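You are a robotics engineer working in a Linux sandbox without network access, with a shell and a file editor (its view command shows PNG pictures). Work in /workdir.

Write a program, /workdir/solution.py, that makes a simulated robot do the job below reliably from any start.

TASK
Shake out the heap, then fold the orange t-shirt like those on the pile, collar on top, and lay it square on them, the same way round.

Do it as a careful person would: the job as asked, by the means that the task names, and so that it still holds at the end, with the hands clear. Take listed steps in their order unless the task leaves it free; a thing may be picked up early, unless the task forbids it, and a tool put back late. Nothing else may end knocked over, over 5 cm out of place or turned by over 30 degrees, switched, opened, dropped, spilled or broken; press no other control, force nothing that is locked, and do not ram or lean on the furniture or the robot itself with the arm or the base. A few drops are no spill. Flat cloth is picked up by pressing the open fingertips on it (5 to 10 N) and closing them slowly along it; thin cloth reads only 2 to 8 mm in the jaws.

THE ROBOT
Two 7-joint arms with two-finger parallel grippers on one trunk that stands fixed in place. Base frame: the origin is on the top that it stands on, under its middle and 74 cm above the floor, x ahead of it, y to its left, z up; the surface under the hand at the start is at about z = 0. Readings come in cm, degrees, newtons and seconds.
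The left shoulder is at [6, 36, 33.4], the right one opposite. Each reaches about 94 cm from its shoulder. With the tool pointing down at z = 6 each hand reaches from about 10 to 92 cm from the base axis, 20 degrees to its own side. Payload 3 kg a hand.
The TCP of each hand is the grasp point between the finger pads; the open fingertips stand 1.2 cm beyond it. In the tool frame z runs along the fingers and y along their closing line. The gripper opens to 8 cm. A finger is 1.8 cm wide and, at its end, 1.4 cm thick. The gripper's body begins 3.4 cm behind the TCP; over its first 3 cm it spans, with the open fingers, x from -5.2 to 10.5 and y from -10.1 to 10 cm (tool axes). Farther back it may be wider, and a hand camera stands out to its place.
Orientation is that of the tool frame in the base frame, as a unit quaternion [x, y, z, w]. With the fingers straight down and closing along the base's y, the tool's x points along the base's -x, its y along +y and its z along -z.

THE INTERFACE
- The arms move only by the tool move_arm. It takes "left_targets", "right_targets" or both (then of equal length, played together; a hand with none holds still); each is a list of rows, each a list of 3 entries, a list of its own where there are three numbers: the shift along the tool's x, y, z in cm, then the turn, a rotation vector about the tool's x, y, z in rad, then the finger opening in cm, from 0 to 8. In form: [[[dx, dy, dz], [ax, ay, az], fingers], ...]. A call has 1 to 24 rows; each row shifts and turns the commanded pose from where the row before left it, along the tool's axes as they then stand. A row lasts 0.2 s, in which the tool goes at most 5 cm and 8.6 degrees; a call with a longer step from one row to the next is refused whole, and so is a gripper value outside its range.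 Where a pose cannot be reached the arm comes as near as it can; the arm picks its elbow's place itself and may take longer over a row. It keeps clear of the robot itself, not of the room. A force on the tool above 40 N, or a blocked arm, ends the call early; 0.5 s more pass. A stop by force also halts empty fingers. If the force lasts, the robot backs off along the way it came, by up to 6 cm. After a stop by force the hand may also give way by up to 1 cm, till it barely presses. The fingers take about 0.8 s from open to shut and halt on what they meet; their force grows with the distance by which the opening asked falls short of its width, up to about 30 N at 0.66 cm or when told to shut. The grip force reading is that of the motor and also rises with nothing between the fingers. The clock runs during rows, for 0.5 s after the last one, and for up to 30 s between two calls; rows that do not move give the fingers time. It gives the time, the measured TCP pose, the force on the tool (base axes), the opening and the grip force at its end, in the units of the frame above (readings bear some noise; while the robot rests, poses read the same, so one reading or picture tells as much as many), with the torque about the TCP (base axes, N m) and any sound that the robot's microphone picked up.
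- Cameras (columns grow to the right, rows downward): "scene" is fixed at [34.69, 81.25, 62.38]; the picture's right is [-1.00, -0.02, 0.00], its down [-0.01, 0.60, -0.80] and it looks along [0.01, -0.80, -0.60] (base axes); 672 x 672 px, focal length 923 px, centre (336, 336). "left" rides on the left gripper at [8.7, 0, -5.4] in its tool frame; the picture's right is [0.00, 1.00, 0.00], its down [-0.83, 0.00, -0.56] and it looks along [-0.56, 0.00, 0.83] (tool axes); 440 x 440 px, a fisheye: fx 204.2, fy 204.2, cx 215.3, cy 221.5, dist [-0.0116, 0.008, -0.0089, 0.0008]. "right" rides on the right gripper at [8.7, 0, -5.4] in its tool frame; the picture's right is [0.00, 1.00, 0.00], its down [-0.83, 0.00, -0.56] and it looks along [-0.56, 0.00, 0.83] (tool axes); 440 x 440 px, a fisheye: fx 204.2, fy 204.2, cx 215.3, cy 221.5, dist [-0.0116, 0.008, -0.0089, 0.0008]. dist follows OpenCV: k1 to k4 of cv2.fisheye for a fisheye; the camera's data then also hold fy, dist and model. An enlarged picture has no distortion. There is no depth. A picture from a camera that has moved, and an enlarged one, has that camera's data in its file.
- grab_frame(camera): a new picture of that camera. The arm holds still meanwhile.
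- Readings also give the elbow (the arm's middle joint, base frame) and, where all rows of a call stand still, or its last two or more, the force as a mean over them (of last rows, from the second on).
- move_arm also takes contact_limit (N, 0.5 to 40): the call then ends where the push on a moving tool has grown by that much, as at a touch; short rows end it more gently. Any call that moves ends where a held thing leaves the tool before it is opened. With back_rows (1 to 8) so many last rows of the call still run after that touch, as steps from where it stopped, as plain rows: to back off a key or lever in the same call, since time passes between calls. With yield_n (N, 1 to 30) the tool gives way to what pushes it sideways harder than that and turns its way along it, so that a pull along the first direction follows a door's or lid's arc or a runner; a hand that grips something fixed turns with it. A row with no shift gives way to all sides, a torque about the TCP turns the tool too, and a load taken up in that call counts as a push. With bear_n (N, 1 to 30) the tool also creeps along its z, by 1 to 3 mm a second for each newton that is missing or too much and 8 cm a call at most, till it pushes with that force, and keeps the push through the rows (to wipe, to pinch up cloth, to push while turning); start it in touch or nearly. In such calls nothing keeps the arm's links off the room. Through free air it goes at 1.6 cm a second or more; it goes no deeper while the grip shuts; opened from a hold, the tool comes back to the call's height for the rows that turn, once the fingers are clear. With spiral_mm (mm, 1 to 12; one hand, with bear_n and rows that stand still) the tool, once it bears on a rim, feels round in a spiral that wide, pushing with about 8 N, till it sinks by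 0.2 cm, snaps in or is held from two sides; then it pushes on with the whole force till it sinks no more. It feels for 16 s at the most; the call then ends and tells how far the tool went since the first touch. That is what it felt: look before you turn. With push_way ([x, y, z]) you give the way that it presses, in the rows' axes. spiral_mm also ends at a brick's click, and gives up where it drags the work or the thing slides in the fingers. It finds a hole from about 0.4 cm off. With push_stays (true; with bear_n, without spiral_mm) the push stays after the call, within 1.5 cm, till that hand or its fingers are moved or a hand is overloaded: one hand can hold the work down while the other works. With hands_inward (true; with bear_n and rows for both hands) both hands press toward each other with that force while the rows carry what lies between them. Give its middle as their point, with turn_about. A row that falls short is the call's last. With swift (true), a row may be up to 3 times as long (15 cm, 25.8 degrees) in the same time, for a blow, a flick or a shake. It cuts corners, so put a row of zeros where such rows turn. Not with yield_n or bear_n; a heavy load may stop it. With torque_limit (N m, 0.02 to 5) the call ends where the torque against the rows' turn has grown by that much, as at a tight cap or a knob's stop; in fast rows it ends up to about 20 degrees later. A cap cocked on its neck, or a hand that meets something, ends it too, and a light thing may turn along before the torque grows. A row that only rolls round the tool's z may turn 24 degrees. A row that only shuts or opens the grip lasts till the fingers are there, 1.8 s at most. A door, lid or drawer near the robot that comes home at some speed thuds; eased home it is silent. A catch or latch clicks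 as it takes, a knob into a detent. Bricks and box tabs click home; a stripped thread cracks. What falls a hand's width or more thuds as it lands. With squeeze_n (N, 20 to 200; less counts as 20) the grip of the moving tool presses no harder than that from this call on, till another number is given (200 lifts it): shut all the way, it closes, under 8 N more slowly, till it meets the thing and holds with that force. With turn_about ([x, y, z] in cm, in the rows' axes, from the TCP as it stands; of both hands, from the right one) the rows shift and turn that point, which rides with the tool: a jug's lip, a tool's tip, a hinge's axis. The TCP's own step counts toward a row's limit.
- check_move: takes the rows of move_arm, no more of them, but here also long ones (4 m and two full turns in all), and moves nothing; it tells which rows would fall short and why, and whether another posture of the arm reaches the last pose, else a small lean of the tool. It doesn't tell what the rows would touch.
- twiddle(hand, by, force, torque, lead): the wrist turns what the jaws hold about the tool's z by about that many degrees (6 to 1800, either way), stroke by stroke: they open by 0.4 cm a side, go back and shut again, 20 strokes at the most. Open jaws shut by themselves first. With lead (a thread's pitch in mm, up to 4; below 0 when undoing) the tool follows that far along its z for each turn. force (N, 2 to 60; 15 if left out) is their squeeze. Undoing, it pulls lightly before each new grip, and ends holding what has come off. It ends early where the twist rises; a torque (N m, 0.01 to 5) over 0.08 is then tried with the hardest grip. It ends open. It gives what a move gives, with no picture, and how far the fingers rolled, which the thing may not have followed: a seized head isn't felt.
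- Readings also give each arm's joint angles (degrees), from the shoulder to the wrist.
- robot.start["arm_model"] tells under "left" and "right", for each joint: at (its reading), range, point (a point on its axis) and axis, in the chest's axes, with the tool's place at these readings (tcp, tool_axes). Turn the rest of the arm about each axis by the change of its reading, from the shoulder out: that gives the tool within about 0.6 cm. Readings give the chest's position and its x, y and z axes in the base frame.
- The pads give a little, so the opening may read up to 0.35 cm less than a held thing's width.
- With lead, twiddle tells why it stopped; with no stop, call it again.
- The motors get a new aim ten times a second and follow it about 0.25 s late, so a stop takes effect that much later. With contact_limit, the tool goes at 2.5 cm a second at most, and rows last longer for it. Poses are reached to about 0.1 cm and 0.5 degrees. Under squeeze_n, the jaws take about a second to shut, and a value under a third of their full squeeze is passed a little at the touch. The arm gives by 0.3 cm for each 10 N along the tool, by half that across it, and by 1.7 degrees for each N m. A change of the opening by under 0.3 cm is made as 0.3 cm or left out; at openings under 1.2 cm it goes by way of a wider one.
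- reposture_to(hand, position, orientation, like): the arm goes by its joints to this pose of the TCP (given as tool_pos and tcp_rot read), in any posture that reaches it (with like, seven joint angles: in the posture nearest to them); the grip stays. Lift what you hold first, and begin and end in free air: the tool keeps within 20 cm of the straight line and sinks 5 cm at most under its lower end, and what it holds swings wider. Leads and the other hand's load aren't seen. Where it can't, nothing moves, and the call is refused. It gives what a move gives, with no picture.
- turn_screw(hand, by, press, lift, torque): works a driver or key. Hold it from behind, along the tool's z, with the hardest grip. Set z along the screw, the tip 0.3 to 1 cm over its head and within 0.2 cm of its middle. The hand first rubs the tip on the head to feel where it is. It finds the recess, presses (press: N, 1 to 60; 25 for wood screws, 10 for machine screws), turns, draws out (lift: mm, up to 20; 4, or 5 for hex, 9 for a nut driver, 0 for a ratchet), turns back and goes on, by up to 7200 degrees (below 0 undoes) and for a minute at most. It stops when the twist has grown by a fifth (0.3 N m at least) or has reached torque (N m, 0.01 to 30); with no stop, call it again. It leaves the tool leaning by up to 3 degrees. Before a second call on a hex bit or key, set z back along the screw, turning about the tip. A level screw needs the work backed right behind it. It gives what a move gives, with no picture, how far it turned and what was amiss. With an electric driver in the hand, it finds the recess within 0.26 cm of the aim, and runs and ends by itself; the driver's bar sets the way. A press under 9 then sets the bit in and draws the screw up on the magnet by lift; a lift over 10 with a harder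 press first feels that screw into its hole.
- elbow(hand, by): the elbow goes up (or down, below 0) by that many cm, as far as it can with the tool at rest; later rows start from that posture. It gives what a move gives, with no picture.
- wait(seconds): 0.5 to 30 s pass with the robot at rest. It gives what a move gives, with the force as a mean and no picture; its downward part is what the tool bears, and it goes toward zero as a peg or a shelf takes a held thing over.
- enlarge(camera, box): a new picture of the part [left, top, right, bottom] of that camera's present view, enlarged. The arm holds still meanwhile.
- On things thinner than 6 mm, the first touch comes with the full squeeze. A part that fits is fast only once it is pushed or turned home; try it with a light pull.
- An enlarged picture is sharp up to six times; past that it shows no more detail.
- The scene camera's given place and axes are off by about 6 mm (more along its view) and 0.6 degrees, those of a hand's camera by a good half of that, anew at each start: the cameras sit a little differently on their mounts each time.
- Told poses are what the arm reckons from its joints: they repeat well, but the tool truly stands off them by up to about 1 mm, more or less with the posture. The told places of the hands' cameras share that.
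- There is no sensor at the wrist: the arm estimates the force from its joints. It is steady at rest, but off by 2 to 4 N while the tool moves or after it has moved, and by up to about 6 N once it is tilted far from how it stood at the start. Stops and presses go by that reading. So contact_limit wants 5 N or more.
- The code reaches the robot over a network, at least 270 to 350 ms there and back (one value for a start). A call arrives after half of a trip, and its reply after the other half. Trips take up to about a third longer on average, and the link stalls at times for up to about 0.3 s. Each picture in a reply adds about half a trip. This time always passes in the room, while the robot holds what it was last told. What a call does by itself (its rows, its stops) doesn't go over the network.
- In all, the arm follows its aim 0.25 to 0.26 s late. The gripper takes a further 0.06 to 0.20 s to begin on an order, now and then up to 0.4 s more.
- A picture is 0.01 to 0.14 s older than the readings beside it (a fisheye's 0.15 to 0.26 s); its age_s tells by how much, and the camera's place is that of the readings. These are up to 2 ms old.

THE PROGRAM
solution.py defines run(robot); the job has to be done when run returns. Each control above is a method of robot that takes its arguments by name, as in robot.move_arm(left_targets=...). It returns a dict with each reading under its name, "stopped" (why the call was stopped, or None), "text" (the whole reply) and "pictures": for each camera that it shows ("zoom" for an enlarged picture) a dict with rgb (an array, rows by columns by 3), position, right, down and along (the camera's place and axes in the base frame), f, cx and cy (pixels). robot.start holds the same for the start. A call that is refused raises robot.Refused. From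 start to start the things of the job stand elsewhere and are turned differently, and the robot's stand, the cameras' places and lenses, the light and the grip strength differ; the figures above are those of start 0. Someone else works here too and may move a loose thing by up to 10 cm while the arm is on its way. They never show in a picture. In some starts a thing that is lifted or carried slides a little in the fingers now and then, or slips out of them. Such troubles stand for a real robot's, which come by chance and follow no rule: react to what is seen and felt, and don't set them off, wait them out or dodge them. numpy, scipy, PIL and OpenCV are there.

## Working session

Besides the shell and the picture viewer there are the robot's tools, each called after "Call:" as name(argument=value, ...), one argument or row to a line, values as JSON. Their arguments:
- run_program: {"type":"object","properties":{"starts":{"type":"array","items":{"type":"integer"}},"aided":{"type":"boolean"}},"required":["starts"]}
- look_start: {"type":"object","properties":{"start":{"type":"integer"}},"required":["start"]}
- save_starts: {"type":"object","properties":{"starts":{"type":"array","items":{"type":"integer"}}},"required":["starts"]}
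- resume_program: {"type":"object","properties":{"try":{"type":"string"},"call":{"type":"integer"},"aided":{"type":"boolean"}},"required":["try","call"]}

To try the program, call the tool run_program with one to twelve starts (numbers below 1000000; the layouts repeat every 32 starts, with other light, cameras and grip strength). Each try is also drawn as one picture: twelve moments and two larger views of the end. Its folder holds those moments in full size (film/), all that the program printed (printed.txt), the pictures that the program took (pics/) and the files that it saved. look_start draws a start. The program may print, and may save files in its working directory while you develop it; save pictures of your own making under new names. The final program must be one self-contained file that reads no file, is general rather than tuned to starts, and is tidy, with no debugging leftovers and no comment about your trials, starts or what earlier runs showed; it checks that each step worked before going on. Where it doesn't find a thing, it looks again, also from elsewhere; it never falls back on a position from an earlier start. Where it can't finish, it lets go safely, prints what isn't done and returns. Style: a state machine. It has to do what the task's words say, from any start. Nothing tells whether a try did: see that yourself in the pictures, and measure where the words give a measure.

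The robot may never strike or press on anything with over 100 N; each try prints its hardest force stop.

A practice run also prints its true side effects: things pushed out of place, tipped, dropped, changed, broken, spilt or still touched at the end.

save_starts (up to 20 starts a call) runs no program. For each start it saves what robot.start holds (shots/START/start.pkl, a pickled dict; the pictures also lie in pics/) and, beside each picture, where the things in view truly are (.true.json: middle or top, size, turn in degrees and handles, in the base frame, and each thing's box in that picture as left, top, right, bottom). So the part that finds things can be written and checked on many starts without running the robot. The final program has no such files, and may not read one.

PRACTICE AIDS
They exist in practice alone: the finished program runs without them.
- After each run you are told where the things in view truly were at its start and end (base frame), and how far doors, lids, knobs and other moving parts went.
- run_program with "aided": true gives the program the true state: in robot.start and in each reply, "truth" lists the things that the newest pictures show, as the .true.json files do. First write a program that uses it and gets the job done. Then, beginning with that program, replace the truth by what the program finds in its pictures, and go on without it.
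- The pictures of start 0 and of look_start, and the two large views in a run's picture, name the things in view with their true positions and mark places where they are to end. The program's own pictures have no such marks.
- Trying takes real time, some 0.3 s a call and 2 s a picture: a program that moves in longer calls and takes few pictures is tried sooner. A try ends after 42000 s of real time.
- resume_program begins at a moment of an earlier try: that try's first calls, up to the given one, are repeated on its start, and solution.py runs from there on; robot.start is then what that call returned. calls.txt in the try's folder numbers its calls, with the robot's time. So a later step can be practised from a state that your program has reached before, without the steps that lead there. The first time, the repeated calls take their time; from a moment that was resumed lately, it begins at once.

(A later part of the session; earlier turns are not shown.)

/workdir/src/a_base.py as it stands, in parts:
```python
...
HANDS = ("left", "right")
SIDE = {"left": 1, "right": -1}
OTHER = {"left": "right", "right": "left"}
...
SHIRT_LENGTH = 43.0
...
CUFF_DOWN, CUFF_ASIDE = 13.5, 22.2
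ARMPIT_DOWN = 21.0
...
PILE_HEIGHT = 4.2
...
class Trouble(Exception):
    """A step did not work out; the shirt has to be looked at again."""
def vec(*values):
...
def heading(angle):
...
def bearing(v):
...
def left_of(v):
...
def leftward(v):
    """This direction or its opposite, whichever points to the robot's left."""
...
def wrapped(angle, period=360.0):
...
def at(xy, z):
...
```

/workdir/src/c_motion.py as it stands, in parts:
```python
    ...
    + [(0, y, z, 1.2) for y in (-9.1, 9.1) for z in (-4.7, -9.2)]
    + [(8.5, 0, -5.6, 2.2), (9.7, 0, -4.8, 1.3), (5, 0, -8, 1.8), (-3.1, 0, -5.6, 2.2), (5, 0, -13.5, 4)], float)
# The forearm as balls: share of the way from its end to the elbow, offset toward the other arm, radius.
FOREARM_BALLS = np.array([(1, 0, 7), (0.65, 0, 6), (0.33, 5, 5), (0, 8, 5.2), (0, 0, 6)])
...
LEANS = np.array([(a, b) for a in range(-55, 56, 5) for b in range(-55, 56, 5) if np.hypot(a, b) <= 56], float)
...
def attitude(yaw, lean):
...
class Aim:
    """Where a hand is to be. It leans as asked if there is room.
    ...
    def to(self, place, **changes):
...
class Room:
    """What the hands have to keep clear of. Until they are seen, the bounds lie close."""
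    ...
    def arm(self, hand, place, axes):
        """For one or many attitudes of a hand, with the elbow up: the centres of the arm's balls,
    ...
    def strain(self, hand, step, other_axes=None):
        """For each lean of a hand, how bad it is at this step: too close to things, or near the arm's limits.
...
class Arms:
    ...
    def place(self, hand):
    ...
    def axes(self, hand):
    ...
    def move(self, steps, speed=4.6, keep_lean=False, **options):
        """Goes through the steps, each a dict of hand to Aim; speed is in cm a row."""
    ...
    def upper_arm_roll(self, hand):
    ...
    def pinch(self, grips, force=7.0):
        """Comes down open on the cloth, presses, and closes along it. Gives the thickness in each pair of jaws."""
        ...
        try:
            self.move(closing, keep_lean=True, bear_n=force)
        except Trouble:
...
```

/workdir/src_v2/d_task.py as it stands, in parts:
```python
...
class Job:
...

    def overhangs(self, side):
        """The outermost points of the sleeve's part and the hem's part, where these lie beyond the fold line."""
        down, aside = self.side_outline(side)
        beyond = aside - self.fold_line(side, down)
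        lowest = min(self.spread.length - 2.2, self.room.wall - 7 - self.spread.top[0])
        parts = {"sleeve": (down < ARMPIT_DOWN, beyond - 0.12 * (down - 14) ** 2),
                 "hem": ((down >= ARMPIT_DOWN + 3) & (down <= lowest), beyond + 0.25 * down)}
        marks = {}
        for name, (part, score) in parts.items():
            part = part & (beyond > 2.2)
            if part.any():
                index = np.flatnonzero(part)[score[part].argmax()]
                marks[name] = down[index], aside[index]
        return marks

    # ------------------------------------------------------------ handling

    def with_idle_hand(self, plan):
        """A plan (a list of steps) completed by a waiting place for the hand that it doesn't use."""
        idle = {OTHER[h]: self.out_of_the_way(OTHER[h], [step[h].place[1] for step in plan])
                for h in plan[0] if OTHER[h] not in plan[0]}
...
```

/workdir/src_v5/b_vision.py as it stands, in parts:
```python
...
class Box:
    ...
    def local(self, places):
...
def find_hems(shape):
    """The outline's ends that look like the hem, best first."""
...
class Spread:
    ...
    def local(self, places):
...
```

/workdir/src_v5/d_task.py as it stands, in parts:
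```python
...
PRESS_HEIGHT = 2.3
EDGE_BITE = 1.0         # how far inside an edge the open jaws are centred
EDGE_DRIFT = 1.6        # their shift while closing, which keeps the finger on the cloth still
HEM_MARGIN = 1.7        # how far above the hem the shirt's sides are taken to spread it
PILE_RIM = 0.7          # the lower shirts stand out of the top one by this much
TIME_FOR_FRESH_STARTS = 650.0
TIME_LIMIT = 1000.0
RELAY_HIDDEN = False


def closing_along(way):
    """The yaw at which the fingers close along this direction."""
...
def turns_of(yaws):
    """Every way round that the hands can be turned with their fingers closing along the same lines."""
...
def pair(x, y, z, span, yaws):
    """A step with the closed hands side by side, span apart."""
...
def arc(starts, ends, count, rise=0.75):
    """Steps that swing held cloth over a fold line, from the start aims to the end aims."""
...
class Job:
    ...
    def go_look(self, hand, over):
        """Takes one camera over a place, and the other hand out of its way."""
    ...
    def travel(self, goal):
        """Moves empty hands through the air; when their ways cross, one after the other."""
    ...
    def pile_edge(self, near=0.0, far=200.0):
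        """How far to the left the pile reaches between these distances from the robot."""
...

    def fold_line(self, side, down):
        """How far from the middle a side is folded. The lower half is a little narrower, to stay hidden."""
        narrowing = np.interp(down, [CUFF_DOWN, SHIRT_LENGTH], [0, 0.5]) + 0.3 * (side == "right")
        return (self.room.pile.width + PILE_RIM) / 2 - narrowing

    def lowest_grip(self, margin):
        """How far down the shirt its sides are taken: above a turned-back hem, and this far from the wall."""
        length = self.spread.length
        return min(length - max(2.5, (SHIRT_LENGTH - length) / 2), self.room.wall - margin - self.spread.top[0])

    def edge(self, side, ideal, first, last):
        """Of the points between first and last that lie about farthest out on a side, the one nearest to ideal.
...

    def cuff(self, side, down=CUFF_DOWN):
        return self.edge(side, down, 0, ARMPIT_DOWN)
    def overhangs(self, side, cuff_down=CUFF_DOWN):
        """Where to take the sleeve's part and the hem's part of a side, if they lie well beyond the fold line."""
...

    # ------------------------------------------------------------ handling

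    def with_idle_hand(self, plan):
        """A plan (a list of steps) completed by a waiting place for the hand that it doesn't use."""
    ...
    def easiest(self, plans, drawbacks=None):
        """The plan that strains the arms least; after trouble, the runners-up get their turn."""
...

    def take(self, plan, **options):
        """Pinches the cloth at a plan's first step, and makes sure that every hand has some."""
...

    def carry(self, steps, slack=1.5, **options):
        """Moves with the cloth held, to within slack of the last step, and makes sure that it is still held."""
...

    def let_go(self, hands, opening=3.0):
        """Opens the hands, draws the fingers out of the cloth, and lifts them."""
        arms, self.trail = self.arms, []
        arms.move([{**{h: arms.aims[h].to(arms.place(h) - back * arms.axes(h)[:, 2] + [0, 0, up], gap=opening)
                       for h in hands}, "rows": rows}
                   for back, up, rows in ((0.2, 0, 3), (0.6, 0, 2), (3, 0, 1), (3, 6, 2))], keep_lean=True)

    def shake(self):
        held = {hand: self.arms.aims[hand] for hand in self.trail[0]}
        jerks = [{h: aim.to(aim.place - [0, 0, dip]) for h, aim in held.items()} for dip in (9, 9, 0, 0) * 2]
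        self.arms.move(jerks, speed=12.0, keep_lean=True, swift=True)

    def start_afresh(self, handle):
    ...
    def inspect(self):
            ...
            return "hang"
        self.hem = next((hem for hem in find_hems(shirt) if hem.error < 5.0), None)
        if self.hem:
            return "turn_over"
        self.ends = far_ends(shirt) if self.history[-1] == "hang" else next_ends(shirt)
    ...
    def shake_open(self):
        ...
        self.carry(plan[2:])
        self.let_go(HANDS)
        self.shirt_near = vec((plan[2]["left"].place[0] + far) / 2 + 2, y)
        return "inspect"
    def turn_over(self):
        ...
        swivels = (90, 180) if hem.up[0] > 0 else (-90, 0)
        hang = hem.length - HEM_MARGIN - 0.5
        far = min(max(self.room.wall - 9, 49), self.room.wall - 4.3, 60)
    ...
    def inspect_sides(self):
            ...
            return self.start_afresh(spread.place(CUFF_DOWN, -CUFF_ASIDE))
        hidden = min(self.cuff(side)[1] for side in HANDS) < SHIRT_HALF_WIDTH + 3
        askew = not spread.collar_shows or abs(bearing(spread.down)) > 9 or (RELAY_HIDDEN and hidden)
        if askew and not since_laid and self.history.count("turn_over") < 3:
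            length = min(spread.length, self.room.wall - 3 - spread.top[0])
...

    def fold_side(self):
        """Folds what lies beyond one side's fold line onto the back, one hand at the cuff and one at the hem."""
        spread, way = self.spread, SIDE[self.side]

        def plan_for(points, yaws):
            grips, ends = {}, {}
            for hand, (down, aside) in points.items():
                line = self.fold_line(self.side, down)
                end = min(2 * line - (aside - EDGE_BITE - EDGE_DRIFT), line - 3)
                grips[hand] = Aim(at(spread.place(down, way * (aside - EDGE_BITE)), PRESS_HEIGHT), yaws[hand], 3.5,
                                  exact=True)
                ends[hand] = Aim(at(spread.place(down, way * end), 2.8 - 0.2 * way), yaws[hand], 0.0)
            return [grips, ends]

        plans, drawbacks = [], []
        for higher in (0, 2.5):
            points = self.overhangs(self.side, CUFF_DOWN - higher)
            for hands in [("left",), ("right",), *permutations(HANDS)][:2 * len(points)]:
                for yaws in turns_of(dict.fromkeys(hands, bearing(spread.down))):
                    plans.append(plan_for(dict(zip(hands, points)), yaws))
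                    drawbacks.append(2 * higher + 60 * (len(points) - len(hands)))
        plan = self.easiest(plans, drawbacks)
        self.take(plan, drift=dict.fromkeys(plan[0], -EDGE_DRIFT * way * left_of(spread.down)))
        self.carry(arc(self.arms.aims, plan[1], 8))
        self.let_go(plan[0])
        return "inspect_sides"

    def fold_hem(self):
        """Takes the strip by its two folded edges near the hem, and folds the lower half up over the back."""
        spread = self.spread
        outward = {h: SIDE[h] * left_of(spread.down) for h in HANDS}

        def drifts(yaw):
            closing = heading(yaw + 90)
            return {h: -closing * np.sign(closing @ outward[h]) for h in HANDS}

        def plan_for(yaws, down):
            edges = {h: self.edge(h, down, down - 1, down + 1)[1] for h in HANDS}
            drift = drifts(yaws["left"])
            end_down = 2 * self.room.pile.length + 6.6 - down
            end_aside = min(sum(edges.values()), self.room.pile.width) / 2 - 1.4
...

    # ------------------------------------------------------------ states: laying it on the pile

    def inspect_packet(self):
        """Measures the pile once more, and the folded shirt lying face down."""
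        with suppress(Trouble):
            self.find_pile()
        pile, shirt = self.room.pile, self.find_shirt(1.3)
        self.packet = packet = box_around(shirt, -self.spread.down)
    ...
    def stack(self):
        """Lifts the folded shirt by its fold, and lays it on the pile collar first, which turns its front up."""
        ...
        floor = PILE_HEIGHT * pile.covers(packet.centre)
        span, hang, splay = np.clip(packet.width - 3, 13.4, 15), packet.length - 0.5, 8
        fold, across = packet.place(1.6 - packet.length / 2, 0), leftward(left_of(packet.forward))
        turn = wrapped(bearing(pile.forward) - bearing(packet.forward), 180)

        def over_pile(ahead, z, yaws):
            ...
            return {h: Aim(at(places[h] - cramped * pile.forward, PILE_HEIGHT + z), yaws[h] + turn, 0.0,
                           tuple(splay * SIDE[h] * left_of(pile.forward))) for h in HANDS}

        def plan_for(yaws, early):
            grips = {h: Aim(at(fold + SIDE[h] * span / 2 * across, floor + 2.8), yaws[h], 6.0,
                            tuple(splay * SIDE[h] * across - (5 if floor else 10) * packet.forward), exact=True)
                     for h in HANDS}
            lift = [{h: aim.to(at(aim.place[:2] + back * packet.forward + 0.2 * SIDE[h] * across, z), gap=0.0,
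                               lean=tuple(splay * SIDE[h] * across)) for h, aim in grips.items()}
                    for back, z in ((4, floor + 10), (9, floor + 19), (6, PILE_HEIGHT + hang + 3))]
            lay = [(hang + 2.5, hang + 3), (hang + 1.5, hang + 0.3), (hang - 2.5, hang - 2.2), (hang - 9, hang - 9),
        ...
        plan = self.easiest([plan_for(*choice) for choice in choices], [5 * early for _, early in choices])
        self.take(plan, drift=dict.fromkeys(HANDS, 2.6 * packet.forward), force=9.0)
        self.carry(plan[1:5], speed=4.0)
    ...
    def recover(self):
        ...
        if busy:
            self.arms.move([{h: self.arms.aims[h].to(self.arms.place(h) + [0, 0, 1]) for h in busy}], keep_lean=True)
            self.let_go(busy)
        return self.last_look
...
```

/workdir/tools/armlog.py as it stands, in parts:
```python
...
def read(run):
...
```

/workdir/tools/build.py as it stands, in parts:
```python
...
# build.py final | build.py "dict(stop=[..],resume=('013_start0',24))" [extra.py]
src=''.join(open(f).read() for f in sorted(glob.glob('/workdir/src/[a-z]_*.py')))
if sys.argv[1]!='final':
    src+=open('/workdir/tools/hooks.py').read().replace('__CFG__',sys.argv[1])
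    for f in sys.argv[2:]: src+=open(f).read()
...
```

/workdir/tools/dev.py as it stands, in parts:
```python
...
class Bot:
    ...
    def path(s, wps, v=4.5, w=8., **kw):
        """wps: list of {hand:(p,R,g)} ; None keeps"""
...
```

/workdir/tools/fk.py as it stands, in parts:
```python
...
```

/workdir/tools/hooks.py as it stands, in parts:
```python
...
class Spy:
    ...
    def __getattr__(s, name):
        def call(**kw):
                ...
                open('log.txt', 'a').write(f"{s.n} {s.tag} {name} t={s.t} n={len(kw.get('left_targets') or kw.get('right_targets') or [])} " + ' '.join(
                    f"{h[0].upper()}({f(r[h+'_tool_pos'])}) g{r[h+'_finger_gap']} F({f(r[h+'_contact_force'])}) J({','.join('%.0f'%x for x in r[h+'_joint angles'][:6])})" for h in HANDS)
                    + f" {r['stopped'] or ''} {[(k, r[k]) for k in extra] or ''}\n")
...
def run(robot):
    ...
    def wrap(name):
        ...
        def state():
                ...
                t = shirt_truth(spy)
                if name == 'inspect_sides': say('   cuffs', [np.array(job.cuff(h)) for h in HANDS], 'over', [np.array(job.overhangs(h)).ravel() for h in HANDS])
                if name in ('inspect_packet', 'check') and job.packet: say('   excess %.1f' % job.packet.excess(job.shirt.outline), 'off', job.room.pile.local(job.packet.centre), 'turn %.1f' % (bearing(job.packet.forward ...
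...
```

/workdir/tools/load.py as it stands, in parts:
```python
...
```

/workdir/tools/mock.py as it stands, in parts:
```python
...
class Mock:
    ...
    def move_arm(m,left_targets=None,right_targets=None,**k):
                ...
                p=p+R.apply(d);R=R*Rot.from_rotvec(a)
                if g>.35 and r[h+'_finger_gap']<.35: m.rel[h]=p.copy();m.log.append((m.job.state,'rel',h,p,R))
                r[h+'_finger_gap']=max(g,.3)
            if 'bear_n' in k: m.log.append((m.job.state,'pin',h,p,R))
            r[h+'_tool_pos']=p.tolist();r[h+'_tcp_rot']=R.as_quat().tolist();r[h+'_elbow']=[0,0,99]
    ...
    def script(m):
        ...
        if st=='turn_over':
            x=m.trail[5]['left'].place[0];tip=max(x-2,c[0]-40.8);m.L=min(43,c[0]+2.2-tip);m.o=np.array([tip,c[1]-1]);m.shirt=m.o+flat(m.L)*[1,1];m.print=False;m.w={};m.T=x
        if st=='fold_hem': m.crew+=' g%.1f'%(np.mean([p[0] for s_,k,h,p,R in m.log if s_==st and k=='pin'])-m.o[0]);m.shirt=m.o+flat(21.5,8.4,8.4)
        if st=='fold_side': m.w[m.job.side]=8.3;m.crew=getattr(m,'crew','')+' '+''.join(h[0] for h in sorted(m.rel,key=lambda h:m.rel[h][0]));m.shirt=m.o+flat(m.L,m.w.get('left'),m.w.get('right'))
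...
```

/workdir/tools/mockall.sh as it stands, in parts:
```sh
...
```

```bash
cd /workdir; cat > /tmp/sub.py <<'EOF'
def sub(f,a,b,n=1):
    s=open(f).read(); assert s.count(a)>=1,(f,a); assert n==0 or s.count(a)==n,(f,a,s.count(a)); open(f,'w').write(s.replace(a,b))
def between(f,a,b,new):
    s=open(f).read(); i=s.index(a); j=s.index(b,i); open(f,'w').write(s[:i]+new+s[j:])
A,B,C,D=['/workdir/src/'+n+'.py' for n in ('a_base','b_vision','c_motion','d_task')]
EOF
python3 - <<'EOF'
import sys;sys.path.insert(0,'/tmp')
from sub import *
sub(C,'self.move(closing, keep_lean=True, bear_n=force)','self.move([{**pressed, "rows": 2}, *closing], keep_lean=True, bear_n=force)')
sub(D,'RELAY_HIDDEN = False\n','')
sub(D,'''HEM_MARGIN = 1.7 ''','''END_BITE = 4.8          # how much of a thick pack's end is gathered between the jaws
HEM_MARGIN = 1.7 ''')
between(D,'    def fold_line(','    def lowest_grip','''    def fold_line(self, side, down):
        """How far from the middle a side is folded. The lower half is a little narrower, to stay hidden."""
        taper = 1.0 if self.room_at_the_hem() else 0.2
        return self.room.pile.width / 2 - np.interp(down, [CUFF_DOWN, SHIRT_LENGTH], [0, taper]) - 0.3 * (side == "right")

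    def room_at_the_hem(self):
        """Whether jaws that close along the shirt fit between its hem and the wall."""
        return self.spread.place(self.spread.length, 0)[0] < self.room.wall - 8.5

''')
between(D,'    def cuff(','    # ------------------------------------------------------------ handling','''    def overhangs(self, side):
        """Where to take the hem's part and the sleeve's part of a side, if they lie well beyond the fold line."""
        lowest = self.lowest_grip(5.0)
        points = [self.edge(side, lowest, ARMPIT_DOWN + 3, lowest + 0.3), self.edge(side, CUFF_DOWN, 0, ARMPIT_DOWN)]
        return [(down, aside) for down, aside in points if aside > self.fold_line(side, down) + 2.0]

    def end_grips(self, middle, way, span, height, lean):
        """Grips, still without a yaw, for the end of a thick pack that faces this way.

        One finger of each hand stands on the pack and stays there; the other one comes from beyond its end.
        """
        across = leftward(left_of(way))
        ahead, aside = ((self.shirt.outline - middle) @ np.stack([way, across], 1)).T
        ends = {h: ahead[np.argmax(ahead - 20 * np.maximum(np.abs(aside - SIDE[h] * span / 2) - 0.9, 0))] for h in HANDS}
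        anchor = min(ends.values()) - END_BITE
        gaps = {h: min(ends[h] + 1.1 - anchor, 8.0) for h in HANDS}
        return {h: Aim(at(middle + (anchor + gaps[h] / 2) * way + SIDE[h] * span / 2 * across, height), 0.0, gaps[h],
                       tuple(SPLAY * SIDE[h] * across + lean * way), True, (0.4 - gaps[h] / 2) * way) for h in HANDS}

''')
sub(D,'''PILE_RIM = 0.7 ''','''SPLAY = 8.0             # how far the wrists of two hands side by side lean apart
PILE_RIM = 0.7 ''')
between(D,'    def take(','    def carry(','''    def take(self, plan, least=0.0, force=7.0):
        """Pinches the cloth at a plan's first step, and makes sure that every hand has some.

        At the first go, it has to be at least that thick.
        """
        for hand in plan[0]:
            if self.arms.upper_arm_roll(hand) > 70:
                # There the upper arm stands upright, and can roll back without a swing of the elbow.
                self.go_look(hand, (32, -7 * SIDE[hand]))
        self.travel(self.with_idle_hand(plan)[0])
        if min(self.arms.pinch(plan[0], force).values()) < max(0.08, least * (not self.troubles)):
            raise Trouble("a pinch caught too little cloth")
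        self.trail = [{h: self.arms.aims[h].to(self.arms.place(h) + [0, 0, 1]) for h in plan[0]}]

''')
between(D,'    def let_go(','    def shake(','''    def let_go(self, hands, opening=3.0):
        """Opens the hands, draws the fingers out of the cloth, and lifts them."""
        arms, self.trail = self.arms, []
        with suppress(Trouble):
            arms.move([{**{h: arms.aims[h].to(arms.place(h) - back * arms.axes(h)[:, 2], gap=opening) for h in hands},
                        "rows": rows} for back, rows in ((0.2, 3), (0.6, 2), (3, 1))], keep_lean=True)
        if any(arms.gap(hand) < opening / 2 for hand in hands):
            arms.move([{h: arms.aims[h].to(arms.place(h), gap=opening) for h in hands}], keep_lean=True)
        with suppress(Trouble):
            arms.move([{h: arms.aims[h].to(arms.place(h) + [0, 0, 6], lean=tuple(arms.lean(h))) for h in hands}])

''')
sub(D,'''        self.hem = next((hem for hem in find_hems(shirt) if hem.error < 5.0), None)
        if self.hem:
''','''        self.hem = next((hem for hem in find_hems(shirt) if hem.error < 5.0), None)
        if self.hem and (self.history[-1] != "hang" or shirt.area > 800):
''')
between(D,'        hang = hem.length - HEM_MARGIN - 0.5','        self.let_go(HANDS)\n        self.spread','''        hang = hem.length - HEM_MARGIN - 1.8
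        far = min(max(self.room.wall - 12, 49), self.room.wall - 4.3, 60)

        def plan_for(yaws, share, near):
            hanging, laid = ({h: yaws[h] + turn + SIDE[h] * share * swivel for h in HANDS} for swivel in swivels)
            y = max(0.0, self.pile_edge() + 20, self.pile_edge(near + 8, near + 32) + 27)
            # The collar touches down at near and stays there, unless there is room to draw the shirt farther.
            swing = [(max(29 - near, 12), 13), (3, 4), (0, 2), (5, -2.5), (13, -9)]
            # What there is no room for is turned back at the hem.
            spare = max(near + hang - far, 0)
            return ([{h: Aim(at(grips[h], PRESS_HEIGHT), yaws[h], 3.5, exact=True, drift=-EDGE_DRIFT * outward[h])
                      for h in HANDS}]
                    + [pair(near + x, y, hang + z, span + 1.6, hanging) for x, z in swing]
                    + [pair(far, y, 3.0 + spare, span, laid), pair(far - max(spare - 3, 0), y, 2.6, span, laid)])

        choices = list(product(turns_of(dict.fromkeys(HANDS, closing_along(outward["left"]))), (1, 0.75, 0),
                               (0, 1.5, 3, 5, 8)))
        plan = self.easiest([plan_for(yaws, share, max(7.0, far - hang - 7) + more) for yaws, share, more in choices],
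                            [40 * (1 - share) + 5 * more for _, share, more in choices])
        self.take(plan)
        self.carry([{h: aim.to(at(self.arms.place(h)[:2] + 6 * hem.up, 22), gap=0.0,
                               yaw=(aim.yaw + plan[1][h].yaw) / 2) for h, aim in plan[0].items()}, plan[1]])
        self.shake()
        self.carry([plan[2], {**plan[3], "rows": 3}, {**plan[3], "rows": 2}], speed=3.5)
        self.carry(plan[4:], speed=9.5, swift=True)
''')
between(D,'        hidden = min(','        if askew and','''        askew = not spread.collar_shows or abs(bearing(spread.down)) > 9
''')
between(D,'    def fold_side(','    # ------------------------------------------------------------ states: laying it','''    def fold_side(self):
        """Folds what lies beyond one side's fold line onto the back, one hand at the hem and one at the cuff."""
        spread, way = self.spread, SIDE[self.side]

        def plan_for(points, yaws):
            grips, ends = {}, {}
            for hand, (down, aside) in points.items():
                line = self.fold_line(self.side, down)
                end = min(2 * line - (aside - EDGE_BITE - EDGE_DRIFT), line - 3)
                grips[hand] = Aim(at(spread.place(down, way * (aside - EDGE_BITE)), PRESS_HEIGHT), yaws[hand], 3.5,
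                                  exact=True, drift=-EDGE_DRIFT * way * left_of(spread.down))
                ends[hand] = Aim(at(spread.place(down, way * end), 2.8 - 0.2 * way), yaws[hand], 0.0)
            return [grips] + arc(grips, ends, 2)

        points = self.overhangs(self.side)
        choices = [(hands, yaws) for hands in [("left",), ("right",), *permutations(HANDS)][:2 * len(points)]
                   for yaws in turns_of(dict.fromkeys(hands, bearing(spread.down)))]
        plan = self.easiest([plan_for(dict(zip(hands, points)), yaws) for hands, yaws in choices],
                            [20 * (len(points) - len(hands)) for hands, _ in choices])
        self.take(plan)
        self.carry(arc(self.arms.aims, plan[-1], 8))
        self.let_go(plan[0])
        return "inspect_sides"

    def fold_hem(self):
        """Folds the strip's lower half up over the back. It is taken by its end, or by its sides near the wall."""
        spread, pile = self.spread, self.room.pile
        outward = {h: SIDE[h] * left_of(spread.down) for h in HANDS}

        def plan_for(grips, yaws, reach, aside, height):
            """reach: the distances down the shirt at which it is taken and let go add up to this."""
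            grips = {h: replace(grip, yaw=yaws[h]) for h, grip in grips.items()}
            down = np.mean([spread.local(grip.place[:2] + grip.drift)[0] for grip in grips.values()])
            ends = {h: Aim(at(spread.place(reach - down, SIDE[h] * aside), height), yaws[h], 0.0,
                           tuple(SPLAY * outward[h] + 15 * spread.down)) for h in HANDS}
            return [grips] + arc(grips, ends, 2)

        def side_grips(skew, down):
            closing = left_of(heading(bearing(spread.down) + skew))
            drifts = {h: -SIDE[h] * closing for h in HANDS}
            edges = {h: self.edge(h, down, down - 1, down + 1)[1] for h in HANDS}
            return {h: Aim(at(spread.place(down - drifts[h] @ spread.down, SIDE[h] * (edges[h] - 0.9)), 2.7), 0.0, 5.0,
                           tuple(10 * outward[h]), True, drifts[h]) for h in HANDS}

        plans, drawbacks = [], []
        if self.room_at_the_hem():
            low = spread.length - END_BITE
            edges = [self.edge(h, low, low - 1, low + 1)[1] for h in HANDS]
            span = np.clip(sum(edges) - 4.6, 11, 12.5)
            grips = self.end_grips(spread.place(low, (edges[0] - edges[1]) / 2), spread.down, span, 2.7, 5)
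            for yaws in turns_of(dict.fromkeys(HANDS, closing_along(spread.down))):
                plans.append(plan_for(grips, yaws, 2 * pile.length + 3.6, span / 2, 4.8))
                drawbacks.append(0)
        lowest = min(spread.length - 2.8, self.room.wall - 6.0 - spread.top[0])
        for skew, less in product((-42, 42, -28, 28), (0, 1.5, 3, 4.5)):
            grips = side_grips(skew, lowest - less)
            for yaws in turns_of(dict.fromkeys(HANDS, bearing(spread.down) + skew)):
                plans.append(plan_for(grips, yaws, 2 * pile.length + 6.3, pile.width / 2 - 1.9, 4.2))
                drawbacks.append(40 + 3 * less)
        plan = self.easiest(plans, drawbacks)
        self.take(plan, least=0.3, force=8.0)
        self.carry(arc(self.arms.aims, plan[-1], 14), speed=4.0)
        self.let_go(HANDS)
        self.shirt_near = spread.place(pile.length / 2, 0)
        self.left_to_do = "the shirt is folded but not laid on the pile"
        return "inspect_packet"

''')
between(D,'        span, hang, splay =','        turn = wrapped(bearing(pile.forward)','''        span, hang = np.clip(packet.width - 5.5, 11.5, 13), packet.length - 0.5
        across = leftward(left_of(packet.forward))
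        fold = self.end_grips(packet.centre, -packet.forward, span, floor + 2.8, 5 if floor else 10)
''')
between(D,'            grips = {h: Aim(at(fold +','            lift = [','''            grips = {h: replace(grip, yaw=yaws[h]) for h, grip in fold.items()}
''')
sub(D,'''            lift = [{h: aim.to(at(aim.place[:2] + back * packet.forward + 0.2 * SIDE[h] * across, z), gap=0.0,
                               lean=tuple(splay * SIDE[h] * across)) for h, aim in grips.items()}
                    for back, z in ((4, floor + 10), (9, floor + 19), (6, PILE_HEIGHT + hang + 3))]''','''            lift = [{h: aim.to(at(aim.place[:2] + aim.drift + back * packet.forward + 0.2 * SIDE[h] * across, z),
                               gap=0.0, lean=tuple(SPLAY * SIDE[h] * across)) for h, aim in grips.items()}
                    for back, z in ((1.5, floor + 10), (6.5, floor + 19), (3.5, PILE_HEIGHT + hang + 3))]''')
sub(D,'tuple(splay * SIDE[h] * left_of(pile.forward))','tuple(SPLAY * SIDE[h] * left_of(pile.forward))')
sub(D,'self.take(plan, drift=dict.fromkeys(HANDS, 2.6 * packet.forward), force=9.0)','self.take(plan, least=0.5, force=9.0)')
sub(D,'''            self.arms.move([{h: self.arms.aims[h].to(self.arms.place(h) + [0, 0, 1]) for h in busy}], keep_lean=True)
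''','''            with suppress(Trouble):
                self.arms.move([{h: self.arms.aims[h].to(self.arms.place(h) + [0, 0, 1]) for h in busy}], keep_lean=True)
''')
EOF
python3 - <<'EOF'
import sys;sys.path.insert(0,'/tmp')
from sub import *
M='/workdir/tools/mock.py'
sub(M,"x=m.trail[5]['left'].place[0];tip=max(x-2,c[0]-40.8);m.L=min(43,c[0]+2.2-tip)","x=m.trail[4]['left'].place[0];tip=max(x,c[0]-39.3);m.L=min(43,c[0]+1.5-tip)")
sub(M,"m.crew+=' g%.1f'%(np.mean([p[0] for s_,k,h,p,R in m.log if s_==st and k=='pin'])-m.o[0])","m.crew+=' g%.1f %s'%(np.mean([p[0] for s_,k,h,p,R in m.log if s_==st and k=='pin'][-2:])-m.o[0],'END' if abs(m.log[-1][4].as_matrix()[0,1])>.85 else 'side')")
sub('/workdir/tools/hooks.py',"say('   cuffs', [np.array(job.cuff(h)) for h in HANDS], 'over',","say('   over',")
sub('/workdir/tools/hooks.py',"r[h+'_joint angles'][:6]","r[h+'_joint angles']")
EOF
grep -n "joint angles\|J(" tools/*.py | grep -v "^tools/x_\|hooks" | cut -c1-160; cd tools; OMP_NUM_THREADS=1 python3 mock.py 0
```

```text
tools/t_joint.py:12:        rows.append((f,h,np.array(r[h+'_tool_pos']),Rot.from_quat(r[h+'_tcp_rot']).as_matrix(),np.array(r[h+'_joint angles']),np.array(r[h+'
stack: a pinch caught too little cloth
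0 wall 65 ['stack', 'recove'] 16 T 7.0 top 14,1 L 41  rl lr g36.2 END rows 519 calls 82 cpu 17 | _hem.pin.r(5,-40) _hem.pin.r(5,-40) _hem.rel.r(25,-40) tack.pin.r(10,-50) tack.pin.r(10,-50)
    hang pin left [49.8 25.   2.5] cam dir [-0.9  0.5] lean [10. -5.]
    hang pin left [49.8 25.   2.5] cam dir [-0.9  0.5] lean [10. -5.]
    hang rel left [ 38.  -17.3   3.1] cam dir [-0.4  0.9] lean [-0. -0.]
    shake_open pin left [38.  23.1  2.5] cam dir [-0.   0.9] lean [ -0. -20.]
    shake_open pin right [ 38.  -15.7   2.5] cam dir [-0. -1.] lean [-0. 15.]
    shake_open pin left [38.  23.1  2.5] cam dir [-0.   0.9] lean [ -0. -20.]
    shake_open pin right [ 38.  -15.7   2.5] cam dir [-0. -1.] lean [-0. 15.]
    shake_open rel left [54.  20.3  7.1] cam dir [-0.  1.] lean [-10. -15.]
    shake_open rel right [ 54.  -20.3   7.1] cam dir [-0. -1.] lean [-10.  15.]
    turn_over pin left [34.7 14.5  2.5] cam dir [1. 0.] lean [15.  0.]
    turn_over pin right [ 34.7 -14.7   2.5] cam dir [1. 0.] lean [15.  0.]
    turn_over pin left [34.7 12.9  3. ] cam dir [1. 0.] lean [15.  0.]
    turn_over pin right [ 34.7 -13.1   3. ] cam dir [1. 0.] lean [15.  0.]
    turn_over rel left [53.  15.1  2.7] cam dir [-1. -0.] lean [ 5. -5.]
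    turn_over rel right [ 53.  -11.5   2.7] cam dir [-1.  0.] lean [-0.  5.]
    fold_side pin left [52.1 15.3  2.4] cam dir [-1.  0.] lean [ 5. -0.]
    fold_side pin right [27.3 21.6  2.4] cam dir [-1.  0.] lean [-5. -0.]
    fold_side pin left [52.1 13.7  2.9] cam dir [-1.  0.] lean [ 5. -0.]
    fold_side pin right [27.3 20.   2.9] cam dir [-1.  0.] lean [-5. -0.]
    fold_side rel left [51.9  3.5  2.7] cam dir [-1.  0.] lean [ 5. -0.]
    fold_side rel right [27.5 -1.   2.7] cam dir [-1.  0.] lean [-0. 10.]
    fold_side pin left [ 27.3 -19.9   2.4] cam dir [-1. -0.] lean [-5. -0.]
    fold_side pin right [ 52.  -13.7   2.4] cam dir [-1. -0.] lean [5. 0.]
    fold_side pin left [ 27.3 -18.3   2.9] cam dir [-1. -0.] lean [-5. -0.]
    fold_side pin right [ 52.  -12.1   2.9] cam dir [-1. -0.] lean [5. 0.]
    fold_side rel left [27.4  3.2  3.1] cam dir [-1. -0.] lean [  5. -10.]
    fold_side rel right [51.8 -1.2  3.1] cam dir [-1. -0.] lean [10. -0.]
    fold_hem pin left [52.5  6.8  3.1] cam dir [0. 1.] lean [5. 5.]
    fold_hem pin right [52.6 -7.   3.4] cam dir [0.  0.8] lean [  5. -40.]
    fold_hem pin left [50.   6.8  3.6] cam dir [0. 1.] lean [5. 5.]
    fold_hem pin right [49.9 -7.   3.9] cam dir [0.  0.8] lean [  5. -40.]
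    fold_hem rel left [25.   6.7  4.9] cam dir [-0.  1.] lean [20.  5.]
    fold_hem rel right [24.9 -5.1  4.8] cam dir [0.2 0.8] lean [ 25. -40.]
    stack pin left [33.6  6.6  3.5] cam dir [-0.  1.] lean [10. -0.]
    stack pin right [33.7 -7.6  3.7] cam dir [0.1 0.6] lean [ 10. -50.]
    stack pin left [31.   6.6  4. ] cam dir [-0.  1.] lean [10. -0.]
    stack pin right [31.1 -7.6  4.2] cam dir [0.1 0.6] lean [ 10. -50.]
```

```bash
cd /workdir/tools; cat > /tmp/t1.py <<'EOF'
import sys;sys.path.insert(0,'/workdir/tools')
from load import S
import numpy as np
np.set_printoptions(precision=1,suppress=True,linewidth=200)
room=S.Room({'left':S.vec(6,36,33.4),'right':S.vec(6,-36,33.4)},wall=65,left=55,right=-77)
for x in (52,33,24):
  for span in (11.5,12.5,14):
    for yl,yr in ((-90,90),(-90,-90),(90,90)):
        step={h:S.Aim(S.vec(x,S.SIDE[h]*span/2,2.7),y,6.,(5,8*S.SIDE[h]),True) for h,y in zip(S.HANDS,(yl,yr))}
        axes,costs,le={}, {},{}
        for hand in ("left","right","left"):
            c=room.strain(hand,step,axes.get(S.OTHER[hand]));costs[hand]=c.min();le[hand]=S.LEANS[c.argmin()];axes[hand]=S.attitude(step[hand].yaw,le[hand])
        b={h:room.arm(h,step[h].place,axes[h])[0] for h in S.HANDS}
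        d=S.cdist(b['left'],b['right'])-S.BALLS_APART
        print(x,span,yl,yr,np.array(list(costs.values())),le['left'],le['right'],'closest',np.unravel_index(d.argmin(),d.shape),'%.1f'%d.min())
EOF
python3 /tmp/t1.py | sed 's/np.int64//g'
```

```text
52 11.5 -90 90 [ 1.7 16.1] [5. 5.] [ 15. -25.] closest ((21), (21)) 1.1
52 11.5 -90 -90 [0.1 2.6] [5. 5.] [  5. -40.] closest ((16), (14)) 1.6
52 11.5 90 90 [ 1.5 15.6] [ 5. 30.] [  0. -30.] closest ((14), (16)) 1.7
52 12.5 -90 90 [ 3.4 10.3] [0. 0.] [ 10. -25.] closest ((3), (21)) 1.5
52 12.5 -90 -90 [0.2 2.1] [5. 5.] [  5. -35.] closest ((16), (14)) 1.5
52 12.5 90 90 [ 1.3 15.5] [ 5. 25.] [  0. -30.] closest ((21), (21)) 1.4
52 14 -90 90 [0.1 4.2] [5. 5.] [ 10. -25.] closest ((21), (21)) 1.7
52 14 -90 -90 [0.1 1.4] [5. 5.] [  5. -30.] closest ((16), (14)) 1.8
52 14 90 90 [1.1 4.2] [ 5. 20.] [ 10. -25.] closest ((21), (21)) 1.4
33 11.5 -90 90 [ 2.3 54. ] [5. 0.] [-10. -15.] closest ((16), (16)) 1.6
33 11.5 -90 -90 [ 1.3 12.5] [ 5. -5.] [  5. -55.] closest ((2), (14)) 1.7
33 11.5 90 90 [5.3 2.6] [ 5. 50.] [5. 0.] closest ((14), (2)) 2.1
33 12.5 -90 90 [ 1.4 27.7] [ 5. -5.] [ -5. -10.] closest ((16), (16)) 1.6
33 12.5 -90 -90 [1.3 9.9] [ 5. -5.] [  5. -50.] closest ((2), (14)) 1.9
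33 12.5 90 90 [4.9 2.4] [ 5. 45.] [5. 0.] closest ((14), (2)) 2.3
33 14 -90 90 [ 1.  25.9] [  5. -10.] [ -5. -10.] closest ((3), (3)) 2.5
33 14 -90 -90 [1.4 5.1] [  5. -10.] [  5. -45.] closest ((2), (14)) 1.3
33 14 90 90 [5.1 1.4] [ 5. 45.] [ 5. 10.] closest ((14), (2)) 1.3
24 11.5 -90 90 [ 2.3 28.3] [  5. -10.] [  0. -20.] closest ((16), (16)) 1.2
24 11.5 -90 -90 [ 2.6 12.5] [ 5. -5.] [  5. -55.] closest ((2), (14)) 1.7
24 11.5 90 90 [5.8 4.3] [ 5. 50.] [5. 0.] closest ((14), (2)) 2.1
24 12.5 -90 90 [ 1.6 23.6] [  5. -10.] [  0. -15.] closest ((16), (16)) 1.7
24 12.5 -90 -90 [ 1.6 10.1] [  5. -10.] [  5. -55.] closest ((2), (14)) 1.5
24 12.5 90 90 [5.7 2.7] [ 5. 50.] [5. 5.] closest ((14), (2)) 1.9
24 14 -90 90 [ 1.4 24.7] [  5. -15.] [  0. -15.] closest ((3), (3)) 2.1
24 14 -90 -90 [1.7 8.3] [  5. -10.] [  5. -50.] closest ((2), (14)) 2.1
24 14 90 90 [5.5 1.7] [ 5. 50.] [ 5. 10.] closest ((14), (2)) 2.1
```

```bash
cd /workdir; python3 - <<'EOF'
import sys;sys.path.insert(0,'/tmp')
from sub import *
M='/workdir/tools/mock.py'
sub(M,"if g>.35 and r[h+'_finger_gap']<.35","if g>.65 and r[h+'_finger_gap']<.65")
sub(M,"max(g,.3)","max(g,.6)")
sub(M,"if 'bear_n' in k: m.log","if 'bear_n' in k and g>0: m.log")
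sub(C,"(-3.1, 0, -5.6, 2.2), (5, 0, -13.5, 4)], float)","(5, 0, -13.5, 4)]\n    + [(-3.1, 0, -5.6, 2.2), (-4.7, 0, -3.9, 0.5)], float)")
EOF
bash tools/mockall.sh 400
```

```text
0 wall 65 ['stack', 'check'] 16 T 7.0 top 14,1 L 41  rl lr g38.8 END rows 572 calls 89 cpu 18 | _hem.pin.r(5,-40) _hem.rel.r(25,-40) tack.pin.r(10,-50) tack.rel.r(15,-35)
1 wall 65 ['stack', 'check'] 16 T 7.0 top 14,-1 L 41  rl lr g38.8 END rows 574 calls 89 cpu 18 | _hem.pin.r(5,-40) _hem.rel.r(25,-40) tack.pin.r(10,-50) tack.rel.l(20,20) tack.rel.r(25,-35)
2 wall 65 ['stack', 'check'] 16 T 7.0 top 14,-1 L 41  rl lr g38.8 END rows 580 calls 89 cpu 20 | hang.pin.l(10,-20) _hem.pin.r(5,-40) _hem.rel.r(25,-40) tack.pin.r(10,-50) tack.rel.r(5,-35)
3 wall 75 ['stack', 'check'] 16 T 13.5 top 21,1 L 41  rl lr g39.0 END rows 586 calls 90 cpu 21 | _hem.pin.r(5,-35) _hem.rel.l(20,15) _hem.rel.r(20,-35) tack.pin.r(10,-45) tack.rel.r(0,-35)
4 wall 70 ['stack', 'check'] 16 T 11.5 top 19,0 L 41  rl lr g38.8 END rows 577 calls 89 cpu 19 | _hem.pin.r(5,-35) _hem.rel.l(20,15) _hem.rel.r(20,-35) tack.pin.r(10,-45) tack.rel.r(0,-35)
5 wall 65 ['stack', 'check'] 16 T 7.0 top 14,-1 L 41  rl lr g39.0 END rows 574 calls 89 cpu 20 | _hem.pin.r(5,-35) _hem.rel.l(25,15) _hem.rel.r(25,-35) tack.pin.r(10,-50) tack.rel.r(-5,-35)
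6 wall 75 ['stack', 'check'] 16 T 13.5 top 21,-1 L 41  rl lr g39.0 END rows 589 calls 89 cpu 21 | _hem.pin.r(5,-35) _hem.rel.l(20,15) _hem.rel.r(20,-35) tack.pin.r(10,-40) tack.rel.l(20,30) tack.rel.r(5,-25)
7 wall 65 ['stack', 'check'] 16 T 7.0 top 14,3 L 41  rl lr g38.9 END rows 594 calls 90 cpu 22 | _hem.pin.r(5,-40) _hem.rel.r(25,-40) tack.pin.r(10,-50) tack.rel.r(-20,-30)
8 wall 70 ['stack', 'check'] 16 T 11.5 top 19,3 L 41  rl lr g38.8 END rows 573 calls 89 cpu 22 | _hem.pin.r(5,-35) _hem.rel.l(20,15) _hem.rel.r(20,-35) tack.pin.r(10,-45) tack.rel.l(35,10) tack.rel.r(20,-35)
9 wall 55 ['stack', 'check'] 16 T 7.0 top 10,-1 L 41  rl lr g35.0 side rows 565 calls 89 cpu 20 | hang.pin.l(20,-10) _hem.pin.r(10,-25) _hem.rel.l(20,10) _hem.rel.r(25,-30) tack.pin.r(10,-50) tack.rel.l(30,15) tack.rel.r(10,-30)
10 wall 60 ['stack', 'check'] 16 T 7.0 top 10,1 L 41  rl lr g38.7 END rows 575 calls 89 cpu 22 | _hem.pin.r(5,-50) _hem.rel.l(25,10) _hem.rel.r(25,-40) tack.pin.r(10,-50) tack.rel.l(25,15) tack.rel.r(10,-35)
11 wall 50 ['stack', 'check'] 16 T 7.0 top 7,-1 L 40  rl lr g32.8 side rows 622 calls 91 cpu 20 | hang.pin.l(10,-20) open.pin.l(0,-25) open.rel.l(-10,-20) open.rel.r(-10,20) over.rel.l(-20,-20) over.rel.r(-20,10) side.rel.l(-20,-15) _hem.pin.r(10,-25) _hem.rel.l(25,10) _hem.rel.r(30,-35) tack.pin.r(10,-50) tack.rel.l(20,10) tack.rel.r(10,-45)
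12 wall 75 ['stack', 'check'] 16 T 13.5 top 21,-1 L 41  rl lr g38.8 END rows 582 calls 89 cpu 22 | _hem.pin.r(5,-35) _hem.rel.l(20,15) _hem.rel.r(20,-35) tack.pin.r(10,-40) tack.rel.l(-10,30) tack.rel.r(-10,-30)
13 wall 65 ['stack', 'check'] 16 T 7.0 top 14,1 L 41  rl lr g39.0 END rows 569 calls 89 cpu 22 | _hem.pin.r(5,-40) _hem.rel.r(25,-40) tack.pin.r(10,-50) tack.rel.r(5,-35)
14 wall 75 ['stack', 'check'] 16 T 13.5 top 21,11 L 41  rl lr g38.8 END rows 591 calls 89 cpu 22 | open.pin.l(0,-25) _hem.pin.r(5,-40) _hem.rel.l(20,10) _hem.rel.r(20,-40) tack.pin.r(10,-45) tack.rel.r(5,-45)
15 wall 75 ['stack', 'check'] 16 T 13.5 top 21,-1 L 41  rl lr g38.8 END rows 576 calls 89 cpu 23 | _hem.pin.r(5,-35) _hem.rel.l(20,15) _hem.rel.r(15,-35) tack.pin.r(10,-40) tack.rel.l(15,20) tack.rel.r(15,-30)
16 wall 70 ['stack', 'check'] 16 T 11.5 top 19,12 L 41  rl rl g38.9 END rows 597 calls 89 cpu 19 | open.pin.l(0,-25) _hem.pin.r(5,-40) _hem.rel.r(25,-40) tack.pin.l(10,25) tack.rel.r(5,-25)
17 wall 65 ['stack', 'check'] 16 T 7.0 top 14,-1 L 41  rl lr g38.9 END rows 586 calls 90 cpu 17 | _hem.pin.r(5,-40) _hem.rel.r(25,-40) tack.pin.r(10,-50) tack.rel.r(10,-40)
18 wall 55 ['stack', 'check'] 16 T 7.0 top 10,6 L 41  rl rl g35.0 side rows 704 calls 95 cpu 20 | open.pin.l(0,-25) open.rel.l(-10,-20) _hem.pin.l(10,20) _hem.rel.l(25,10) tack.pin.l(10,40) tack.pin.r(10,-20) tack.rel.l(20,50) tack.rel.r(35,5)
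19 wall 65 ['stack', 'check'] 16 T 7.0 top 14,-1 L 41  rl lr g38.8 END rows 577 calls 89 cpu 20 | _hem.pin.r(5,-40) _hem.rel.r(25,-40) tack.pin.r(10,-50) tack.rel.r(0,-35)
20 wall 65 ['stack', 'check'] 16 T 7.0 top 14,-1 L 41  rl lr g39.0 END rows 582 calls 89 cpu 19 | _hem.pin.r(5,-40) _hem.rel.l(25,15) _hem.rel.r(20,-35) tack.pin.r(10,-50) tack.rel.l(15,20) tack.rel.r(5,-30)
21 wall 65 ['stack', 'check'] 16 T 7.0 top 14,3 L 41  rl lr g38.8 END rows 572 calls 89 cpu 21 | _hem.pin.r(5,-40) _hem.rel.l(20,10) _hem.rel.r(20,-40) tack.pin.r(10,-50) tack.rel.l(25,20) tack.rel.r(20,-35)
22 wall 75 ['stack', 'check'] 16 T 13.5 top 21,-1 L 41  rl lr g39.0 END rows 579 calls 89 cpu 22 | _hem.pin.r(5,-35) _hem.rel.l(20,15) _hem.rel.r(15,-35) tack.pin.r(10,-40) tack.rel.l(-10,20) tack.rel.r(10,-30)
23 wall 75 ['stack', 'check'] 16 T 13.5 top 21,-1 L 41  rl lr g39.0 END rows 584 calls 89 cpu 23 | _hem.pin.r(5,-35) _hem.rel.l(20,15) _hem.rel.r(20,-35) tack.pin.r(10,-40) tack.rel.r(5,-35)
24 wall 75 ['stack', 'check'] 16 T 13.5 top 21,2 L 41  rl lr g38.8 END rows 590 calls 90 cpu 22 | _hem.pin.r(5,-35) _hem.rel.l(20,15) _hem.rel.r(20,-35) tack.pin.r(10,-45) tack.rel.r(10,-40)
25 wall 65 ['stack', 'check'] 16 T 7.0 top 14,0 L 41  rl lr g38.9 END rows 573 calls 89 cpu 22 | _hem.pin.r(5,-40) _hem.rel.l(20,10) _hem.rel.r(25,-40) tack.pin.r(10,-50) tack.rel.r(5,-35)
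26 wall 65 ['stack', 'check'] 16 T 7.0 top 14,-1 L 41  rl lr g39.0 END rows 585 calls 89 cpu 22 | _hem.pin.r(5,-40) _hem.rel.r(25,-40) tack.pin.r(10,-50) tack.rel.r(15,-40)
27 wall 75 ['stack', 'check'] 16 T 13.5 top 21,-1 L 41  rl lr g39.0 END rows 578 calls 89 cpu 23 | _hem.pin.r(5,-35) _hem.rel.l(20,15) _hem.rel.r(20,-35) tack.pin.r(10,-40) tack.rel.l(10,25) tack.rel.r(0,-30)
28 wall 75 ['stack', 'check'] 16 T 13.5 top 21,2 L 41  rl lr g39.0 END rows 588 calls 90 cpu 23 | _hem.pin.r(5,-35) _hem.rel.l(20,15) _hem.rel.r(20,-35) tack.pin.r(10,-45) tack.rel.r(-5,-35)
29 wall 50 ['stack', 'check'] 16 T 7.0 top 7,-1 L 40  rl l g32.8 side rows 585 calls 89 cpu 20 | hang.pin.l(15,-20) open.pin.l(0,-25) open.rel.l(-10,-20) open.rel.r(-10,20) over.rel.l(-20,-20) over.rel.r(-20,10) side.rel.l(-20,-15) _hem.pin.r(10,-25) _hem.rel.l(25,15) _hem.rel.r(30,-30) tack.pin.r(10,-50) tack.rel.l(15,20) tack.rel.r(10,-40)
30 wall 55 ['stack', 'check'] 16 T 10.0 top 10,14 L 40  r rl g37.3 side rows 581 calls 89 cpu 20 | open.pin.l(0,-30) open.rel.l(-10,-20) over.pin.l(25,-5) over.rel.l(-10,-20) _hem.rel.l(40,10) _hem.rel.r(15,-25) tack.pin.l(15,40) tack.rel.l(20,25) tack.rel.r(40,-25)
31 wall 75 ['stack', 'check'] 16 T 13.5 top 21,3 L 41  rl lr g39.0 END rows 581 calls 89 cpu 23 | _hem.pin.r(5,-35) _hem.rel.l(20,15) _hem.rel.r(20,-35) tack.pin.r(10,-45) tack.rel.r(5,-35)
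```

```bash
cd /workdir; cat tools/pinches.py tools/armlog.py | cut -c1-260
```

```text
# pinches.py RUN.. : every pinch with its lean relative to the drift
import re,glob,pickle,numpy as np,sys
sys.path.insert(0,'/workdir/tools')
from fk import fk
M=pickle.load(open('/workdir/shots/0/start.pkl','rb'))['arm_model']
out=[]
for run in [a for a in sys.argv[1:] if a[0].isdigit()]:
  for d in sorted(glob.glob(f'/workdir/runs/{run}_start*')):
    try: L=open(d+'/log.txt').read().split('\n')
    except: continue
    prev=None
    for l in L:
        m=re.findall(r'([LR])\(([^)]*)\) g([\d.]+) F\(([^)]*)\) J\(([^)]*)\)',l)
        if len(m)<2: continue
        cur={h:(np.array([float(x) for x in p.split(',')]),float(g),[float(x) for x in J.split(',')]) for h,p,g,F,J in m}
        if prev:
            for h in 'LR':
                if prev[h][1]>2.8 and cur[h][1]<1.4 and cur[h][0][2]<9:
                    R=fk(M['left' if h=='L' else 'right'],cur[h][2]+[0])[3]; up=-R[:,2]
                    dp=cur[h][0]-prev[h][0]; dr=dp[:2]-up[:2]/up[2]*dp[2]; u=dr/np.linalg.norm(dr)
                    al=np.degrees(np.arcsin(up[:2]@u)); ac=np.degrees(np.arcsin(up[:2]@[-u[1],u[0]]))
                    out.append((l.split()[1],h,d.split('/')[-1],l.split()[0],cur[h][0],np.linalg.norm(dr),np.degrees(np.arctan2(u[1],u[0])),al,ac,cur[h][1],'STOP' if 'stopped' in l else ''))
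        prev=cur
want=[a for a in sys.argv[1:] if not a[0].isdigit()]
for o in sorted(out,key=lambda o:(o[0],o[1],o[8])):
    if want and o[0] not in want: continue
    print('%-11s %s %s %3s (%5.1f,%5.1f,%.1f) drift %.1f @%4.0f along %3.0f across %3.0f gap %.2f %s'%(*o[:4],*o[4],*o[5:]))
import re,glob,pickle,numpy as np,sys
sys.path.insert(0,'/workdir/tools')
from fk import fk
np.set_printoptions(precision=1,suppress=True,linewidth=220)
M=pickle.load(open('/workdir/shots/0/start.pkl','rb'))['arm_model']
def seg(a,b,c,d):
    s=np.linspace(0,1,25)[:,None];P=a+s*(b-a);Q=c+s*(d-c);D=np.linalg.norm(P[:,None]-Q[None],axis=2);i,j=np.unravel_index(D.argmin(),D.shape);return D.min(),i/24,j/24
def chain(h,q):
    q=list(q)+[0]*(7-len(q));p,a,t,R=fk(M[h],q);w7=t-20.7*R[:,2]
    return np.array([p[0],p[3],p[4],w7,t])
def swivel(h,c):
    S,E,W=c[:3];ax=(W-S)/np.linalg.norm(W-S);sp=E-S-ax*((E-S)@ax);up=np.array([0,0,1.])-ax*ax[2];up/=np.linalg.norm(up);l=np.cross(up,ax)
    return np.degrees(np.arctan2(sp@l,sp@up))*(1 if h=='left' else -1)   # >0 outward
def read(run):
    for d in sorted(glob.glob(f'/workdir/runs/{run}_start*')):
        try: L=open(d+'/log.txt').read().split('\n')
        except: continue
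        for l in L:
            J=re.findall(r'J\(([^)]*)\)',l)
            if len(J)==2 and 'L(' in l: yield d.split('start')[1],l,{h:[float(x) for x in j.split(',')] for h,j in zip(('left','right'),J)}
N='UFWH'
if __name__=='__main__':
    best={}
    for st,l,J in read(sys.argv[1]):
        c={h:chain(h,J[h]) for h in J}
        D={N[i]+N[j]:seg(*c['left'][i:i+2],*c['right'][j:j+2]) for i in range(4) for j in range(4)}
        bad='meet' in l or 'blocked' in l
        if bad: print(st,l.split()[0],l.split()[1],'sw %.0f %.0f'%(swivel('left',c['left']),swivel('right',c['right'])),c['left'][-1],c['right'][-1],' '.join('%s %.1f(%.1f,%.1f)'%(k,*v) for k,v in sorted(D.items(),key=lambda kv:kv[1][0])[:4]),'|',re.findall(r"
        else:
            for k,v in D.items(): best.setdefault(''.join(sorted(k)),[]).append((round(v[0],1),st,l.split()[0]))
    for k in best: print(k,sorted(best[k])[:5])
```

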